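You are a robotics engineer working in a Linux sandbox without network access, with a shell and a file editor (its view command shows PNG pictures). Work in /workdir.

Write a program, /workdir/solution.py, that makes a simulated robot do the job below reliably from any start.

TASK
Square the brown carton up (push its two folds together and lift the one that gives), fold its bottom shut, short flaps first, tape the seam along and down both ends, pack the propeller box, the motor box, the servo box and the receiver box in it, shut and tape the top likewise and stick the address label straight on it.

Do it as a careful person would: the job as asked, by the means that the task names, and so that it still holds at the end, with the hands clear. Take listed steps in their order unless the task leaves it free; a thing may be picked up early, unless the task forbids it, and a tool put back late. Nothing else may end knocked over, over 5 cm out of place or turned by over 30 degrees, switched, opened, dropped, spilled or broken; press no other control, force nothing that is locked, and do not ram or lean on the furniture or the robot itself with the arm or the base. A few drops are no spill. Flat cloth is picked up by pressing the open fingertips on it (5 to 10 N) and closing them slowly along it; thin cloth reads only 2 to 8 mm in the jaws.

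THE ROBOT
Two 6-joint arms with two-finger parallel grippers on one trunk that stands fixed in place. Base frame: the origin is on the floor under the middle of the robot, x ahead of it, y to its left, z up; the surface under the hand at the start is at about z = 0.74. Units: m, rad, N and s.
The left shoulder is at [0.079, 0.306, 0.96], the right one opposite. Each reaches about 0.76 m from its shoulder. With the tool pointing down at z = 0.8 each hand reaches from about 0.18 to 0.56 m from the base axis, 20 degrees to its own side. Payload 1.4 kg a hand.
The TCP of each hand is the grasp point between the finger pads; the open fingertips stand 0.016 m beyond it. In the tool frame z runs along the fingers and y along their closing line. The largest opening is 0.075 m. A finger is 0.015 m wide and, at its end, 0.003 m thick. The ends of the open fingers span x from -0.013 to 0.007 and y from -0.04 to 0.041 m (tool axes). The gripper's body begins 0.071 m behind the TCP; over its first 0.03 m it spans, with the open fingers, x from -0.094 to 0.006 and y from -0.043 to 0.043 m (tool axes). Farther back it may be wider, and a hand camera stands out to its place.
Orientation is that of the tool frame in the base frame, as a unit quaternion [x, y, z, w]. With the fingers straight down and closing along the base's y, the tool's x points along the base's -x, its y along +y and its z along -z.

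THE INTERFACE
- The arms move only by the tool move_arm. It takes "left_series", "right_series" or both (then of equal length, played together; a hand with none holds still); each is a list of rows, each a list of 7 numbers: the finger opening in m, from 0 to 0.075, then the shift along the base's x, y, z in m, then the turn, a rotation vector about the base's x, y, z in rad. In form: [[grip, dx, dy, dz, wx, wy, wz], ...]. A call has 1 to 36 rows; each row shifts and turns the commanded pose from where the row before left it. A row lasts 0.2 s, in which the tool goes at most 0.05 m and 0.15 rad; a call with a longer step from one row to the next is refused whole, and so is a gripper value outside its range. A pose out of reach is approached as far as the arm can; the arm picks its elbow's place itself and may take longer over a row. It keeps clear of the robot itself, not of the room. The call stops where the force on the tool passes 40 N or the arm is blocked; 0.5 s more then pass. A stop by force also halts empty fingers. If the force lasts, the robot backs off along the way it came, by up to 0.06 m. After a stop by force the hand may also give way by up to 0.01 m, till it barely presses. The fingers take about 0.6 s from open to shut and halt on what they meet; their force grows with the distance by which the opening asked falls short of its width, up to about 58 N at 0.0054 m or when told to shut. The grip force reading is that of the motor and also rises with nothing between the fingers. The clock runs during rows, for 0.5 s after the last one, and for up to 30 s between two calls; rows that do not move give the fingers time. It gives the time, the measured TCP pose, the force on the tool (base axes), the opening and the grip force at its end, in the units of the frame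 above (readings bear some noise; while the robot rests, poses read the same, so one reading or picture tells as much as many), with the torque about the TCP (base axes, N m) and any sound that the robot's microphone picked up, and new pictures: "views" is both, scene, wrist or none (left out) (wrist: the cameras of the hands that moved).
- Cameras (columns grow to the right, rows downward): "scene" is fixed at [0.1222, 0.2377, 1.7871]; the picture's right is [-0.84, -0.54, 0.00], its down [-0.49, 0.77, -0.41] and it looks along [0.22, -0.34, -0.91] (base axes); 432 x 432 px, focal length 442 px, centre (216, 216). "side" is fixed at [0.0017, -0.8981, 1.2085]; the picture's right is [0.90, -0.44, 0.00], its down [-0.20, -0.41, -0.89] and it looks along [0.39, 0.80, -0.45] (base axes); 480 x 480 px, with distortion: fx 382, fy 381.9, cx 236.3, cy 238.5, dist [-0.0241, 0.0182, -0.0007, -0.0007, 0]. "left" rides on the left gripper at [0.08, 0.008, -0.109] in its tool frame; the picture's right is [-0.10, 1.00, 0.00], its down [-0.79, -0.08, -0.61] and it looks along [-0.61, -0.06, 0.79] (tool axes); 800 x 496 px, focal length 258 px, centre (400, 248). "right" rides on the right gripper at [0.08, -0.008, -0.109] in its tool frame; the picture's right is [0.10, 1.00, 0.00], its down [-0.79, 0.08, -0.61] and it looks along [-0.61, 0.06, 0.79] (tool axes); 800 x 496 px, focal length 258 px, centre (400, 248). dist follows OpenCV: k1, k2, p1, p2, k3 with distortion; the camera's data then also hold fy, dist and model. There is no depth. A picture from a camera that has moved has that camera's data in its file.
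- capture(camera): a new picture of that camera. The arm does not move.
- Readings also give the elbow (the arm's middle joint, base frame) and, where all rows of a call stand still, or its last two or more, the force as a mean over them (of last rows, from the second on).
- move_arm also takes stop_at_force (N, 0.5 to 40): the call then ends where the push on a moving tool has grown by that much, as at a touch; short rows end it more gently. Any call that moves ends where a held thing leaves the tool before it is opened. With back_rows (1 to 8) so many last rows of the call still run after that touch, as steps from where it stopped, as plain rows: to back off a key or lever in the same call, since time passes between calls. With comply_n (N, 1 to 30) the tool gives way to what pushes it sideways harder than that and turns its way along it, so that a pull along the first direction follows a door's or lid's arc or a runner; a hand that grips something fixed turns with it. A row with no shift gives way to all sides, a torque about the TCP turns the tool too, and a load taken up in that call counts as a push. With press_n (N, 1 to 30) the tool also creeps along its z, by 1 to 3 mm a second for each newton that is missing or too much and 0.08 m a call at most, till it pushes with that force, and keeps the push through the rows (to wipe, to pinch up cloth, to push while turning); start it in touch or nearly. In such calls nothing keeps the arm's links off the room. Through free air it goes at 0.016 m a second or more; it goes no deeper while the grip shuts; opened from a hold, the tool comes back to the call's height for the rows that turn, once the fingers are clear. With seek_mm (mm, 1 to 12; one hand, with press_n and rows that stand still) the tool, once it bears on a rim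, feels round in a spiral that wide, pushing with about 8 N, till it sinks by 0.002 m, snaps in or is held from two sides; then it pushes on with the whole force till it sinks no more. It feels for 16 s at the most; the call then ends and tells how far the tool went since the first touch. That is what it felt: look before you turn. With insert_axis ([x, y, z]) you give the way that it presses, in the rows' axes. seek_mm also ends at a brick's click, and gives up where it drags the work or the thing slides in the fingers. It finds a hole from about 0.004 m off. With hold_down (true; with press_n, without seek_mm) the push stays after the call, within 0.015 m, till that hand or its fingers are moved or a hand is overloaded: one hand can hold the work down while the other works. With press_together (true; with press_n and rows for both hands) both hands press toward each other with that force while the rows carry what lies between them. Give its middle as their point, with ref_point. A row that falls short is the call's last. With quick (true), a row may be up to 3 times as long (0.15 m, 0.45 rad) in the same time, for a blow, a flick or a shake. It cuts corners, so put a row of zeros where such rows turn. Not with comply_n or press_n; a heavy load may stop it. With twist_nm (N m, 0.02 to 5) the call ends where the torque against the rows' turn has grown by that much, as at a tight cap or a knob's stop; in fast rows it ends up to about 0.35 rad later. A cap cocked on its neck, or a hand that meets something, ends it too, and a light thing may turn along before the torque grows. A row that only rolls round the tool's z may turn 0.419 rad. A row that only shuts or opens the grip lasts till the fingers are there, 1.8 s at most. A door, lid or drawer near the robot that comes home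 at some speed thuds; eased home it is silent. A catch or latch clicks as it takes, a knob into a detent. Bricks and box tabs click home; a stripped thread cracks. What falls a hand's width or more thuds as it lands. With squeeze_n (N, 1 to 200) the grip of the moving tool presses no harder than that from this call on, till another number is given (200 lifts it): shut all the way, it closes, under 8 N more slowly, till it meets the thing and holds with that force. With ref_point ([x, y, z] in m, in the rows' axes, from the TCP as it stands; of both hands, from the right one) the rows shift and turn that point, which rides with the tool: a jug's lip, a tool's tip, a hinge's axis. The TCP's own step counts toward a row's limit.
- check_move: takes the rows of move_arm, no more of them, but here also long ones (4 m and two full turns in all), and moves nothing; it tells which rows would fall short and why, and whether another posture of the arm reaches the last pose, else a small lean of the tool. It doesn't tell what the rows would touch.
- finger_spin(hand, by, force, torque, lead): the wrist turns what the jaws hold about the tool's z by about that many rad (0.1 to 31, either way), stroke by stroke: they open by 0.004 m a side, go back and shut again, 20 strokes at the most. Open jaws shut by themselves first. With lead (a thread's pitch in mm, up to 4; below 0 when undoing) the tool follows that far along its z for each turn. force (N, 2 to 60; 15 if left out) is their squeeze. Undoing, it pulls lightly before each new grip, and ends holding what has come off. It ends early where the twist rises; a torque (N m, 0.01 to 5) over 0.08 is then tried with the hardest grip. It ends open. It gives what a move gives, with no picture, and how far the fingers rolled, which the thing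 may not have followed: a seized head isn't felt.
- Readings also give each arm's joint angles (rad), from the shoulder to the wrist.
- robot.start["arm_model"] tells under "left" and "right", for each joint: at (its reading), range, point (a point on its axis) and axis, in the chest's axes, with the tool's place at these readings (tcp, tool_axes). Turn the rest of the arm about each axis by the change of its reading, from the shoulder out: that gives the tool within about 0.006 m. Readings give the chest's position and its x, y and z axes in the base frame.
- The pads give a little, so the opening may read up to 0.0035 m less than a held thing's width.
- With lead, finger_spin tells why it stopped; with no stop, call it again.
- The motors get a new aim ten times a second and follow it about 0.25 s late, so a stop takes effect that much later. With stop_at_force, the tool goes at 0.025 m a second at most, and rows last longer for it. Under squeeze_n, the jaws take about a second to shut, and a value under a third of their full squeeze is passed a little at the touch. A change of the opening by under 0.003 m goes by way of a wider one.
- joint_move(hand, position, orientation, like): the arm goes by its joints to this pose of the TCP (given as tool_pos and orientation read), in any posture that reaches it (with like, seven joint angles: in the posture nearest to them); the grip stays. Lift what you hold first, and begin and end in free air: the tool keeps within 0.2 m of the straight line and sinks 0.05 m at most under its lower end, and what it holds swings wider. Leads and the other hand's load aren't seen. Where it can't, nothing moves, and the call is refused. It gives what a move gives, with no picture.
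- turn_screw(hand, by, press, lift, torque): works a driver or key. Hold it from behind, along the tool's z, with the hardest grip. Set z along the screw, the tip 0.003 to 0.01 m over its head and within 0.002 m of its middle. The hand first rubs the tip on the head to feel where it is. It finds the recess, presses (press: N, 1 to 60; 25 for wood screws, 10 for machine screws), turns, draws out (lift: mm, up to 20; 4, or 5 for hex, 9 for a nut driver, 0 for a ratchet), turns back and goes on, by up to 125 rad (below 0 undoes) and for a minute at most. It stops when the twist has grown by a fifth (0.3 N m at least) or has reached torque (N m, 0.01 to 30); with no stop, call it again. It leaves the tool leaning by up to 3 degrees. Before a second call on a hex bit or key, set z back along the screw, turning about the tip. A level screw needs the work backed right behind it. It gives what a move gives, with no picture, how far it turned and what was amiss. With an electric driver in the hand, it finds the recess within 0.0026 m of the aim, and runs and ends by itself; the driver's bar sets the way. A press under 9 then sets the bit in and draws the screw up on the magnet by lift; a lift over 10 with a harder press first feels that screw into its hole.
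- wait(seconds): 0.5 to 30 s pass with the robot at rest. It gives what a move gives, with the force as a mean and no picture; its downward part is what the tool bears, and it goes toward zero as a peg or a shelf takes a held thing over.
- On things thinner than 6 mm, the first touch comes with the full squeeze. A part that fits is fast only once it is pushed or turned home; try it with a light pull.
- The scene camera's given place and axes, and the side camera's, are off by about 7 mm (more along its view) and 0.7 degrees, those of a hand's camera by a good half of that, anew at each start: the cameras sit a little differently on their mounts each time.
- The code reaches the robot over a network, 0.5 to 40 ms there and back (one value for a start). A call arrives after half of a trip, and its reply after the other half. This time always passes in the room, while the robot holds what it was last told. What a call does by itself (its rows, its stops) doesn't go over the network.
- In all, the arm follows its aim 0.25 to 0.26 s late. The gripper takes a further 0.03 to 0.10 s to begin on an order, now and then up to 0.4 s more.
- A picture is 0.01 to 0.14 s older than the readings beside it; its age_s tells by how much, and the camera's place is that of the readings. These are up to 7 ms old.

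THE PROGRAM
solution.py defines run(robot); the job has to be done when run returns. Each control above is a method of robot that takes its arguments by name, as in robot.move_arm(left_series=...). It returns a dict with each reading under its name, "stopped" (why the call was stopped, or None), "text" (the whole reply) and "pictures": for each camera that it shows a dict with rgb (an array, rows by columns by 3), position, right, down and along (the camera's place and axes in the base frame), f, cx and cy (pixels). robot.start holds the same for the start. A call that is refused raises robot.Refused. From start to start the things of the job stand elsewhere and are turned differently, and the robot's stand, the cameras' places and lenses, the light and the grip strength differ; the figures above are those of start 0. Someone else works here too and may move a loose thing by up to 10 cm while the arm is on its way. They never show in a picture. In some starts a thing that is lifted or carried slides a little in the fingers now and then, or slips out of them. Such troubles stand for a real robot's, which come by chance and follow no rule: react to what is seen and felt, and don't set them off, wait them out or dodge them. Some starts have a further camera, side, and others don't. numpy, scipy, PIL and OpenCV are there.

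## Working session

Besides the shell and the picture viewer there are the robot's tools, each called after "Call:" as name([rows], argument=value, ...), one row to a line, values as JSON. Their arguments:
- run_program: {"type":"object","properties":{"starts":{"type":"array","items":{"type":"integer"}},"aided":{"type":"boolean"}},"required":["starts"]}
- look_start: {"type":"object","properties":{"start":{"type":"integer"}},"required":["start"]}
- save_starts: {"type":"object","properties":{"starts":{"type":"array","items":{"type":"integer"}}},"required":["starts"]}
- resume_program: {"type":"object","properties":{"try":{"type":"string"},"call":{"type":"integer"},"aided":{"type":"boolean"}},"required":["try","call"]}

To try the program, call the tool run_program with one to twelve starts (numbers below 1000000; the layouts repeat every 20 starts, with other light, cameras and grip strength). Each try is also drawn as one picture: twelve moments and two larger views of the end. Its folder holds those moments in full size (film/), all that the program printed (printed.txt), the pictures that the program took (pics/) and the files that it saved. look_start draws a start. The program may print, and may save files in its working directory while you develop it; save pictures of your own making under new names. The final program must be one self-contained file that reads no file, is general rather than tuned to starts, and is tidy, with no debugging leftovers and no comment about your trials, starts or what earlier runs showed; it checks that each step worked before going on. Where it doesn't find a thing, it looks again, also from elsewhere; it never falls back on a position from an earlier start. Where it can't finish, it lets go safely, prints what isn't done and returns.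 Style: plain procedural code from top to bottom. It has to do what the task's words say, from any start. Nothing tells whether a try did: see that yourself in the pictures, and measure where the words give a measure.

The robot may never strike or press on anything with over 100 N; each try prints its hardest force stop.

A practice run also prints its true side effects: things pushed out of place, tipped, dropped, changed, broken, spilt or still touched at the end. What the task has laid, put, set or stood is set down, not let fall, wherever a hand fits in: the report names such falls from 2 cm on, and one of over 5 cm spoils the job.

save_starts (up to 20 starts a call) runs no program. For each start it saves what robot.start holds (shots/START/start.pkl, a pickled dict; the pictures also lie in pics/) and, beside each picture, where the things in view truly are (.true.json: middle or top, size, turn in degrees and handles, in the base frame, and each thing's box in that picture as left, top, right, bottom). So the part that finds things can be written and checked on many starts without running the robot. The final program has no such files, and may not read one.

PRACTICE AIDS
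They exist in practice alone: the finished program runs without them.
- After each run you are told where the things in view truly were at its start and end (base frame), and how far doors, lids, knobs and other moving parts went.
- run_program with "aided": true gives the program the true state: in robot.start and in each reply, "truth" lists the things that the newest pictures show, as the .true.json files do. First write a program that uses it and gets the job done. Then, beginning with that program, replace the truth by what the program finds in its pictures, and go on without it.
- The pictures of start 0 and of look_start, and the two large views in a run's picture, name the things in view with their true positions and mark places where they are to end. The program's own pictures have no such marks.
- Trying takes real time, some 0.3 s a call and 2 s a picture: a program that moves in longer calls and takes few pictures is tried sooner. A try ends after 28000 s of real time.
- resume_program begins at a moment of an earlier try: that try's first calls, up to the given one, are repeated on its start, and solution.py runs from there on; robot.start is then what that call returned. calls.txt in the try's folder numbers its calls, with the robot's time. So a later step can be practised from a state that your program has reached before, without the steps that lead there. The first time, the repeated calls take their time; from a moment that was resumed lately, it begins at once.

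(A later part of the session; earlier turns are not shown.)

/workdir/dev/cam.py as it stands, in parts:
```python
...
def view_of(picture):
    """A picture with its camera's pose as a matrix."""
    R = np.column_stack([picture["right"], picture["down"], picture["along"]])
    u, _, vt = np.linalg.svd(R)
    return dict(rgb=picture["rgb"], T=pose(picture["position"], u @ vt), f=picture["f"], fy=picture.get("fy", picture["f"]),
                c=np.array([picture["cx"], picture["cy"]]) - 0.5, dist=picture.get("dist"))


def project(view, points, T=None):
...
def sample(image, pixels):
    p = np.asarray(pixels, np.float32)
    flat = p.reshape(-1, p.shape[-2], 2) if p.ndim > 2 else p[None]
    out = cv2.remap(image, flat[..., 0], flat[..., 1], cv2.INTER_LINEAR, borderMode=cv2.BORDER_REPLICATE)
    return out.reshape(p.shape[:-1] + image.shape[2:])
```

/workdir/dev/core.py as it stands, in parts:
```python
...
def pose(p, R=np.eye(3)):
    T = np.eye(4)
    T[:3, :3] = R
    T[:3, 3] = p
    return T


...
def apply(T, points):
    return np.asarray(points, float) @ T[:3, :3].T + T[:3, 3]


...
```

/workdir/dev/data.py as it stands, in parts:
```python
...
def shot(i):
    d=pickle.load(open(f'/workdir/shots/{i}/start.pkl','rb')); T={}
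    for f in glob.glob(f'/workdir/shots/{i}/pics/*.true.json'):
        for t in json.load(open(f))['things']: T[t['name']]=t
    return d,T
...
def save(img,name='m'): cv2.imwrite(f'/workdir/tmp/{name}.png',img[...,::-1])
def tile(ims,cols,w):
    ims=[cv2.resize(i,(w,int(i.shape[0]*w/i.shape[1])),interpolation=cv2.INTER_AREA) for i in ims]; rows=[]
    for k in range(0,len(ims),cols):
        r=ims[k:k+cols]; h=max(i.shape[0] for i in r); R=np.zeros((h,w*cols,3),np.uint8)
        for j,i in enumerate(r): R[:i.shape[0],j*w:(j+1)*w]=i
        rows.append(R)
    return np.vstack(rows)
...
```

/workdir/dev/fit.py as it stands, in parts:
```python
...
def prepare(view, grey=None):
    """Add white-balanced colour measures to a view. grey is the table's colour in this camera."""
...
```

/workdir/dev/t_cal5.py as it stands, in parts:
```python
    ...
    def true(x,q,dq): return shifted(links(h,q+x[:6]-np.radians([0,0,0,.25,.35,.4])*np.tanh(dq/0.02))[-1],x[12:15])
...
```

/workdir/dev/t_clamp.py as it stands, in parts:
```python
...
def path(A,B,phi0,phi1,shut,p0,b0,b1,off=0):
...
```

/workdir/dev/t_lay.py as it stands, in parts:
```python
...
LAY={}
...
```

```bash
cd /workdir; for r in 057 060 062 065; do echo "--- $r"; cat runs/${r}_start2/solution.py; done; ls runs; cat dev/t_lay.py; python3 dev/t_lay.py
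```

```text
--- 057
import sys; sys.path.insert(0,'/workdir/dev')
from tt import *
def run(robot):
    boot(robot,'056',410); robot=S['robot']; robot.quiet=True; top=0.1045
    F=standing('packed',top)
    DBG[0]=lambda *a: tc(str(a),('side','scene'))
    fold_short(F,top,dict(left=100,right=135)); mark('short')
    F=standing('short',top,0,0,60,60); inside(F)
    fold_long(F,top); mark('long')
    F=standing('long',top,50,50,90,90); snap('side')
--- 060
import sys; sys.path.insert(0,'/workdir/dev')
from tt import *
def run(robot):
    boot(robot,'057',418); robot=S['robot']; robot.quiet=True; top=0.1045
    DBG[0]=lambda *a: tc(str(a),('side','scene'))
    F=standing('short',top,0,0,60,60); inside(F)
    fold_long(F,top,True); mark('long')
    F=standing('long',top,50,50,90,90); snap('side')
--- 062
import sys; sys.path.insert(0,'/workdir/dev')
from tt import *
def run(robot):
    boot(robot,'060',473); robot=S['robot']; robot.quiet=True; top=0.1045
    F=standing('long',top,53,53,90,90)
    G=pose([0.387,-0.451,0.769],rot(Z,21)); S['world']['gun']=gun_blocks(G)
    travel('left',parking('left'))
    DBG[0]=lambda *a: snap('right')
    take_gun(G,WORK_HOLD); S['hold']=WORK_HOLD; snap('right')
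    go('right',shifted(G@WORK_HOLD,0.05*Z),speed=0.06); snap('right'); mark('gun')
    def dbg(*a):
        print(*[np.round(v,3) for v in a if not isinstance(v,str)],S['reading'].get('heard'),np.round(force('right')))
        if isinstance(a[0],str) or a[0][4]>5: tc('',('side',))
    DBG[0]=dbg
    tape_on(F,top); snap('right'); mark('on')
    tape_along(F,top); mark('along')
    tape_off(F,top); mark('taped')
    F=standing('taped',top,90,90,90,90)
    travel('right',shifted(G@WORK_HOLD,0.05*Z),pace=0.7)
    put_gun(G,WORK_HOLD); travel('right',parking('right')); mark('gun down')
    spy(apply(F,[0,END,top-0.03]),F[:3,:3]@[0.05,0.2,0.12]); snap('left','scene','side')
--- 065
import sys; sys.path.insert(0,'/workdir/dev')
from tt import *
def lab(tag,*cams):
    snap(*cams); t=[t for t in S['truth'] if 'address' in t['name']]; print(tag,[(u['centre'],u['yaw'],u['tilt'],u['foot_top_z']) for u in t],fingertip(measured('left')).round(3),gap('left'),force('left'))
def run(robot):
    boot(robot,'062',558); robot=S['robot']; robot.quiet=True; top=0.1045
    F=standing('taped',top,90,90,90,90)
    L=pose([0.58,0.195,0.812],rot(Z,-13))
    at=lambda x,z,b=25: L@tip([x-0.04,0,z],axes(0,90-b,90))
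    travel('left',at(-0.045,0),0.05); lead=settle({'left':at(-0.045,0)})['left']; lab('before','left')
    spy(np.array([0.57,0.19,0.83]),np.array([0.0,-0.25,0.07]),'right')
    go('left',shifted(at(-0.002,0),lead),speed=0.05); lead=settle({'left':at(0,0)})['left']; lab('at','right','left')
    go('left',aimed('left'),grip=0,squeeze_n=200); lab('shut','right'); mark('pinched')
    for x,z in ((0.002,0.012),(0.006,0.025),(0.014,0.045),(0.022,0.065),(0.025,0.085),(0.0,0.11)):
        go('left',shifted(at(x,z),lead),speed=0.03); lab((x,z),'right')
    mark('peeled'); lab('end','left')
002_start0
003_start0
004_start7
005_start9
006_start2
006_start9
007_start0
007_start1
007_start2
007_start9
008_start2
009_start2
010_start2
011_start2
012_start2
013_start2
014_start2
015_start2
016_start2
017_start2
018_start2
019_start2
020_start2
021_start2
022_start2
023_start2
024_start2
025_start2
026_start2
027_start2
028_start2
029_start2
030_start2
031_start2
032_start2
033_start2
034_start2
035_start2
036_start2
037_start2
038_start2
039_start2
040_start2
041_start2
042_start2
043_start2
044_start2
045_start2
046_start2
047_start2
048_start2
049_start2
050_start2
051_start2
052_start2
053_start2
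054_start2
055_start2
056_start2
057_start2
058_start2
059_start2
060_start2
061_start2
062_start2
063_start2
064_start2
065_start2
066_start2
import json,glob,pickle,numpy as np
from survey import *
LAY={}
for n in range(20):
    th={}
    for f in glob.glob(f'/workdir/shots/{n}/pics/*.true.json'):
        for t in json.load(open(f))['things']: th[t['name']]=t
    c=th['brown carton']; yaw=np.radians(c['yaw']+90); o=apply(frame(*c['centre'][:2],yaw),[0,-0.085,0]); K=frame(*o[:2],yaw)
    LAY[n]=(K,th)
if __name__=='__main__':
  for n,(K,th) in LAY.items():
    yaw=np.degrees(np.arctan2(K[1,0],K[0,0]))
    s=f'{n:2d} K {K[0,3]:.3f} {K[1,3]:.3f} {yaw:4.0f} |'
    for k in('motor box','servo box','receiver box','propeller box','address label','red tape gun'):
        if k in th:
            p=apply(inv(K),th[k]['centre']); s+=f" {k[:3]} {p[0]*1e3:4.0f} {p[1]*1e3:4.0f} {(th[k]['yaw']-yaw+180)%360-180:4.0f}|"
        else: s+=' '+k[:3]+' '*15+'|'
    print(s)
 0 K 0.332 -0.271  -13 | mot -136  246  -55| ser  -67  402  -78| rec   26  300  172| pro  200    1  -92| add  123  351  -90| red               |
 1 K 0.332 -0.071  -13 | mot -136  408  -83| ser   -4  259  -16| rec  -13  348  -67| pro  200    1  -92| add  123  351  -90| red   36 -341   10|
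 2 K 0.382 -0.121  -13 | mot -143  276   95| ser  -15  395  -53| rec   19  287  128| pro  200    1  -92| add  123  351  -90| red               |
 3 K 0.439 -0.170  -19 | mot -168  284  107| ser -105  392 -159| rec  -51  270   58| pro  192   19  -86| add  129  326  -62| red               |
 4 K 0.297 -0.222   -8 | mot  -28  279  -97| ser   49  276  -95| rec  -17  412  -83| pro  210   86 -104| add  207  338 -108| red               |
 5 K 0.336 -0.197   -1 | mot  -10  260 -107| ser   57  441   -5| rec   74  321  102| pro  192  -15 -104| add  209  377 -119| red               |
 6 K 0.453 -0.179   -9 | mot  -49  308   21| ser -135  433  -89| rec  -29  419  158| pro  178   -8  -96| add  140  333  -83| red    1 -275  -16|
 7 K 0.332 -0.171  -13 | mot   26  271   77| ser -142  377   26| rec    9  421   69| pro  200    1  -92| add  123  351  -90| red               |
 8 K 0.338 -0.140   -9 | mot  -25  288   12| ser  -86  400  -54| rec   25  383   97| pro  189 -119   84| add  158  322  -62| red               |
 9 K 0.332 -0.221  -13 | mot -110  364  -79| ser   -3  405  177| rec   15  315  -22| pro  200    1  -92| add  123  351  -90| red               |
10 K 0.396 -0.180  -18 | mot -123  270   26| ser -115  412  147| rec   -5  311  140| pro  183   23  -87| add  125  372 -112| red   46 -285    2|
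11 K 0.308 -0.128  -17 | mot -163  276  -91| ser -106  366   84| rec  -45  273  101| pro  172   14  -88| add   95  393 -104| red               |
12 K 0.458 -0.183  -12 | mot -154  236  104| ser -132  420 -102| rec  -49  270 -157| pro  172    4  -93| add   95  319  -68| red               |
13 K 0.341 -0.180  -18 | mot  -81  309   88| ser   48  295   87| rec -109  411  145| pro  202  -25  -87| add  134  418  -95| red               |
14 K 0.363 -0.288   -5 | mot  -57  278  -84| ser -109  408   63| rec   46  365  -47| pro  166  -13 -100| add  207  286  -94| red               |
15 K 0.363 -0.050   -3 | mot  172  372 -171| ser   67  332  -96| rec  -59  291  159| pro  213  -82 -103| add  269  294  -92| red  -28 -297   -4|
16 K 0.257 -0.232   -3 | mot    6  299  -79| ser   88  335 -104| rec   -6  403  -15| pro  192  -58 -104| add  245  339 -104| red               |
17 K 0.382 -0.221  -13 | mot    3  427 -123| ser -146  424   93| rec  -53  279    7| pro  200    1  -92| add  123  351  -90| red               |
18 K 0.317 -0.201    5 | mot  -19  275  127| ser  138  407 -104| rec   89  280  -23| pro  197   46  -89| add  244  292 -135| red   -4 -276   -2|
19 K 0.382 -0.221  -13 | mot -113  251 -131| ser -148  403 -115| rec   17  426   99| pro  200    1  -92| add  123  351  -90| red               |
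```

```bash
cd /workdir; ls shots/0 shots/0/pics; python3 - <<'E'
import sys; sys.path.insert(0,'dev')
from data import *
ims=[]
for i in range(20):
    d,T=shot(i); ims.append(d['pictures']['scene']['rgb'])
save(tile(ims,5,380))
E
```

```text
shots/0:
pics
start.pkl

shots/0/pics:
000_left.json
000_left.png
000_left.true.json
000_right.json
000_right.png
000_right.true.json
000_scene.json
000_scene.png
000_scene.true.json
000_side.json
000_side.png
000_side.true.json
```

View /workdir/tmp/m.png

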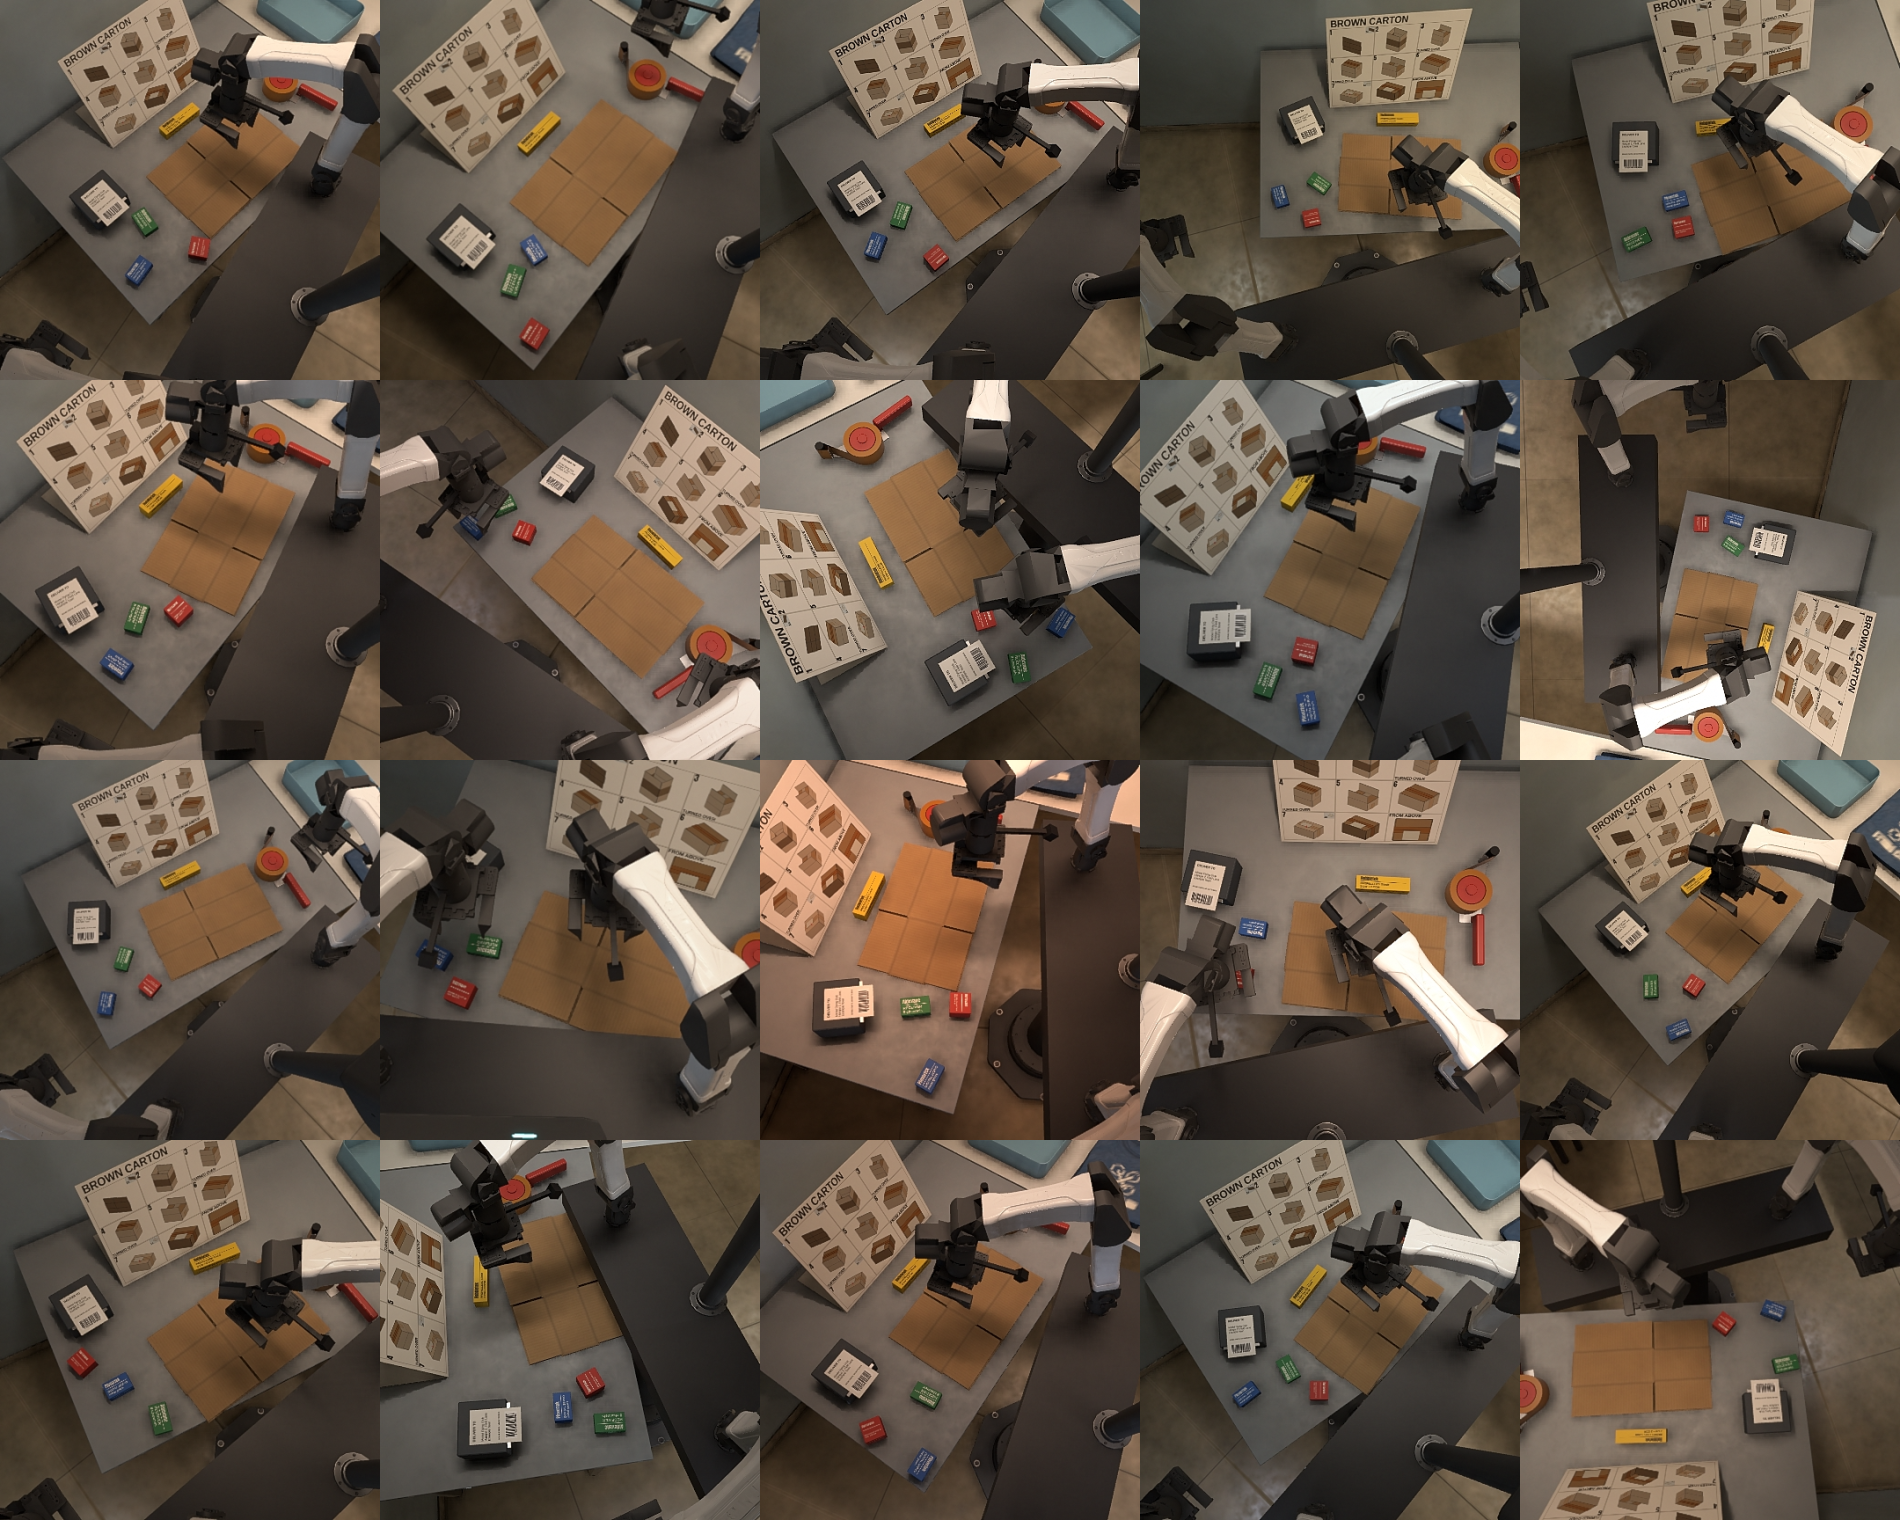

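```bash
cd /workdir; cat > dev/t_col.py <<'E'
from data import *
from t_lay import *
R={}
for i in range(20):
    d,T=shot(i); K,th=LAY[i]
    for cam in ('scene','left','right'):
        try: v=prepare(view_of(d['pictures'][cam]))
        except Exception as e: continue
        tj={t['name']:t for t in json.load(open(f'/workdir/shots/{i}/pics/000_{cam}.true.json'))['things']}
        if cam!='scene': continue
        for n,t in tj.items():
            if n.endswith(' box') or n in('address label','label feeder'):
                s=np.array(t['size']); P=apply(pose(t['centre'],rot(Z,t['yaw'])),[[x*s[0],y*s[1],s[2]/2] for x in np.linspace(-.4,.4,9) for y in np.linspace(-.35,.35,7)])
            elif 'gun' in n:
                G=pose(t['centre'],rot(Z,t['yaw']))
                for nn,P in (('handle',[[h,-0.0175,0.012] for h in np.linspace(-.13,-.04,20)]),('roll',[np.array([0.0325,0.0096,0.025])+rot(Z,a)@(0.046*X) for a in range(0,360,10)]),('hub',[np.array([0.0325,0.0096,0.025])+rot(Z,a)@(0.025*X) for a in range(0,360,10)])):
                    p=project(v,apply(G,P)); R.setdefault(nn,[]).append([i,*[np.median(sample(v[k],p)) for k in 'uw'],*np.median(sample(v['lin'],p),0)])
                continue
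            else: continue
            p=project(v,P); u,w,l=sample(v['u'],p),sample(v['w'],p),sample(v['lin'],p); sat=np.hypot(u,w); k=sat>=np.median(sat) if 'box' in n else l[:,1]>=np.median(l[:,1])
            R.setdefault(n,[]).append([i,np.median(u[k]),np.median(w[k]),*np.median(l[k],0)])
        p=project(v,apply(K,[[x,y,0.01] for x in np.linspace(-.12,.12,9) for y in np.linspace(-.19,.19,9)])); u,w,l=sample(v['u'],p),sample(v['w'],p),sample(v['lin'],p); k=u>=np.median(u)
        R.setdefault('card',[]).append([i,np.median(u[k]),np.median(w[k]),*np.median(l[k],0)])
for n,r in R.items():
    r=np.array(r); print(n,len(r)); print('   ',np.percentile(r[:,1:],[0,15,50,85,100],axis=0).T.round(2).tolist())
print({k:{a:b for a,b in v.items() if a in('size','centre','yaw','tilt')} for k,v in LAY[1][1].items() if not k.startswith('brown')})
E
cd dev; python3 t_col.py; cat t_top.py; cat ../runs/021_start2/log.txt | cut -c1-200 | grep -v "^#\|pics" | head -40
```

```text
propeller box 20
    [[0.03, 0.19, 0.21, 0.22, 0.24], [0.03, 0.97, 1.12, 1.24, 1.26], [0.56, 1.27, 1.63, 1.75, 1.78], [0.53, 1.04, 1.32, 1.42, 1.45], [0.17, 0.34, 0.41, 0.5, 0.53]]
motor box 20
    [[0.37, 0.8, 0.89, 0.96, 1.11], [0.06, 0.08, 0.09, 0.13, 0.15], [0.6, 1.08, 1.19, 1.3, 1.4], [0.33, 0.41, 0.48, 0.55, 0.58], [0.29, 0.37, 0.42, 0.49, 0.53]]
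servo box 20
    [[-0.38, -0.31, -0.25, -0.21, -0.16], [-0.48, -0.46, -0.4, -0.36, -0.28], [0.22, 0.4, 0.48, 0.56, 0.66], [0.34, 0.56, 0.63, 0.72, 0.77], [0.58, 0.9, 0.99, 1.11, 1.17]]
receiver box 20
    [[-0.55, -0.45, -0.4, -0.35, 0.08], [0.06, 0.31, 0.34, 0.4, 0.43], [0.27, 0.42, 0.52, 0.57, 0.67], [0.25, 0.52, 0.81, 0.89, 0.92], [0.23, 0.4, 0.55, 0.61, 0.66]]
address label 20
    [[-0.01, 0.01, 0.02, 0.02, 0.06], [0.01, 0.02, 0.02, 0.03, 0.08], [0.34, 1.54, 1.65, 1.7, 1.82], [0.32, 1.51, 1.62, 1.67, 1.78], [0.28, 1.47, 1.58, 1.62, 1.74]]
card 20
    [[0.24, 0.24, 0.24, 0.25, 0.25], [0.34, 0.35, 0.36, 0.37, 0.39], [0.94, 1.0, 1.07, 1.13, 1.15], [0.74, 0.78, 0.83, 0.88, 0.9], [0.5, 0.53, 0.57, 0.61, 0.62]]
handle 5
    [[0.0, 0.02, 0.77, 0.82, 0.84], [-0.01, -0.0, 0.07, 0.09, 0.09], [0.51, 0.68, 1.16, 1.68, 2.25], [0.2, 0.39, 0.58, 1.36, 2.26], [0.18, 0.35, 0.54, 1.37, 2.27]]
roll 5
    [[-0.01, -0.0, 0.28, 0.42, 0.43], [-0.02, -0.01, 0.07, 0.51, 0.6], [0.88, 0.93, 1.03, 1.43, 1.68], [0.6, 0.64, 0.84, 1.24, 1.67], [0.3, 0.38, 0.52, 1.25, 1.67]]
hub 5
    [[-0.01, -0.01, 0.72, 0.92, 0.93], [-0.02, -0.01, 0.12, 0.14, 0.17], [1.05, 1.2, 1.35, 2.07, 2.34], [0.44, 0.49, 0.61, 2.09, 2.35], [0.32, 0.4, 0.49, 2.11, 2.38]]
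label feeder 4
    [[0.01, 0.01, 0.02, 0.03, 0.03], [0.02, 0.02, 0.03, 0.04, 0.05], [0.43, 0.81, 1.38, 1.62, 1.71], [0.43, 0.79, 1.36, 1.59, 1.68], [0.42, 0.78, 1.34, 1.55, 1.63]]
{'propeller box': {'centre': [0.527, -0.115, 0.757], 'size': [0.14, 0.036, 0.034], 'yaw': -105.0, 'tilt': 0}, 'motor box': {'centre': [0.291, 0.357, 0.76], 'size': [0.052, 0.052, 0.04], 'yaw': -96.0, 'tilt': 0}, 'servo box': {'centre': [0.386, 0.182, 0.758], 'size': [0.066, 0.042, 0.036], 'yaw': -29.0, 'tilt': 0}, 'receiver box': {'centre': [0.397, 0.271, 0.753], 'size': [0.072, 0.044, 0.026], 'yaw': -80.0, 'tilt': 0}, 'address label': {'centre': [0.531, 0.243, 0.815], 'size': [0.076, 0.114, 0.0], 'yaw': -103.0, 'tilt': 0}, 'red tape gun': {'centre': [0.29, -0.411, 0.769], 'size': [0.307, 0.125, 0.058], 'yaw': -3.0, 'tilt': 0}, 'washing basket': {'centre': [0.394, -0.752, 0.775], 'size': [0.31, 0.24, 0.07], 'yaw': 167.0, 'tilt': 0}}
import sys
from t_lay import *
ims=[]
for n in map(int,sys.argv[1:]):
    st=pickle.load(open(f'/workdir/shots/{n}/start.pkl','rb')); v=view_of(st['pictures']['scene']); K=LAY[n][0]
    s=0.003; xs=np.arange(0.8,0.0,-s); ys=np.arange(0.65,-0.8,-s)
    P=np.dstack([*np.meshgrid(xs,ys,indexing='ij'),np.full((len(xs),len(ys)),0.74)])
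    im=sample(v['rgb'],project(v,P))[...,::-1].copy()
    px=lambda p:(int((0.65-p[1])/s),int((0.8-p[0])/s))
    for x in (0.2,0.4,0.6): cv2.line(im,px((x,0.65)),px((x,-0.8)),(0,255,255),1)
    for y in (-0.6,-0.4,-0.2,0,0.2,0.4): cv2.line(im,px((0.8,y)),px((0,y)),(0,255,255) if y else (255,0,255),1)
    cv2.putText(im,str(n),(5,20),0,0.7,(255,255,255),2); ims.append(im)
ims+=[0*im]*(-len(ims)%3)
cv2.imwrite('/workdir/tmp/m.png',np.vstack([np.hstack(ims[i:i+3]) for i in range(0,len(ims),3)]))
resumed; off by [array([-0.3,  0.1,  0.5]), array([0. , 0.1, 0. ])]
(0, 0.0055, 24) [array([ -0.9, 207.4,  -2.7]), array([  -1.3, -205.7,    4.6])]
[array([ -0.8, 199.3,  -1.3]), array([  -3.6, -200.2,    6.4])]
        wall 5.4 [0.402, -0.039, 0.742] -103.0 0 [  0 199  -1] [  -2 -181   28] 
       (30, 9) wall 30.0 [0.402, -0.039, 0.742] -102.0 0 [  0 204  -2] [   1 -163   96] 
[array([  0.3, 204.3,  -2.2]), array([   0.9, -182.6,   84.8])]
       (60, 4) wall 58.9 [0.402, -0.038, 0.742] -102.0 0 [  0 207  -2] [   1 -106  156] 
[array([  0.5, 206.5,  -2.5]), array([   0.9, -124.7,  143.9])]
       (80, 2, 1, 0.012) wall 84.2 [0.378, -0.129, 0.747] -102.0 3 [ -3 112   7] [  -2 -141  183] 
[array([ -2.8, 112.3,   7.4]), array([  -2.7, -158. ,  168.5])]
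       (90, 2, 1, 0.004) wall 89.5 [0.379, -0.133, 0.749] -102.0 1 [ -1 110   1] [  -2 -118  170] 
[array([ -0.9, 110. ,   0.7]), array([  -2.3, -134.6,  155. ])]
       pressed wall 90.2 [0.379, -0.133, 0.744] -102.0 1 [ -1 110   1] [  -2 -123  159] 
       left away wall 89.1 [0.379, -0.133, 0.742] -102.0 0 [  3 328 199] [  -1 -123  158] 
== MARK held call 71 wall 32
       ('bent', 120) wall 120.1 [0.379, -0.13, 0.742] -102.0 0 [  1 329 200] [ -2 -40 142] 
       back wall 120.1 [0.382, -0.138, 0.742] -103.0 0 [  1 329 200] [   0 -122  158] 
       ('bent', 140) wall 135.0 [0.384, -0.125, 0.742] -103.0 0 [  1 329 200] [ -3   3 117] 
       back wall 135.0 [0.384, -0.135, 0.742] -103.0 0 [  1 329 200] [   1 -121  158] 
       ('bent', 150) wall 135.0 [0.389, -0.097, 0.742] -104.0 0 [  1 328 200] [ -7  30 119] 
       back wall 135.0 [0.384, -0.152, 0.742] -103.0 0 [  1 328 200] [   1 -124  156] 
       free wall 90.2 [0.384, -0.152, 0.742] -103.0 0 [  1 329 200] [  -1 -123  207] 
== MARK free call 90 wall 61
```

```bash
cd /workdir; python3 dev/mont.py 62 2 760 p479 p484 p488 p515
```

```text
(1520, 942)
```

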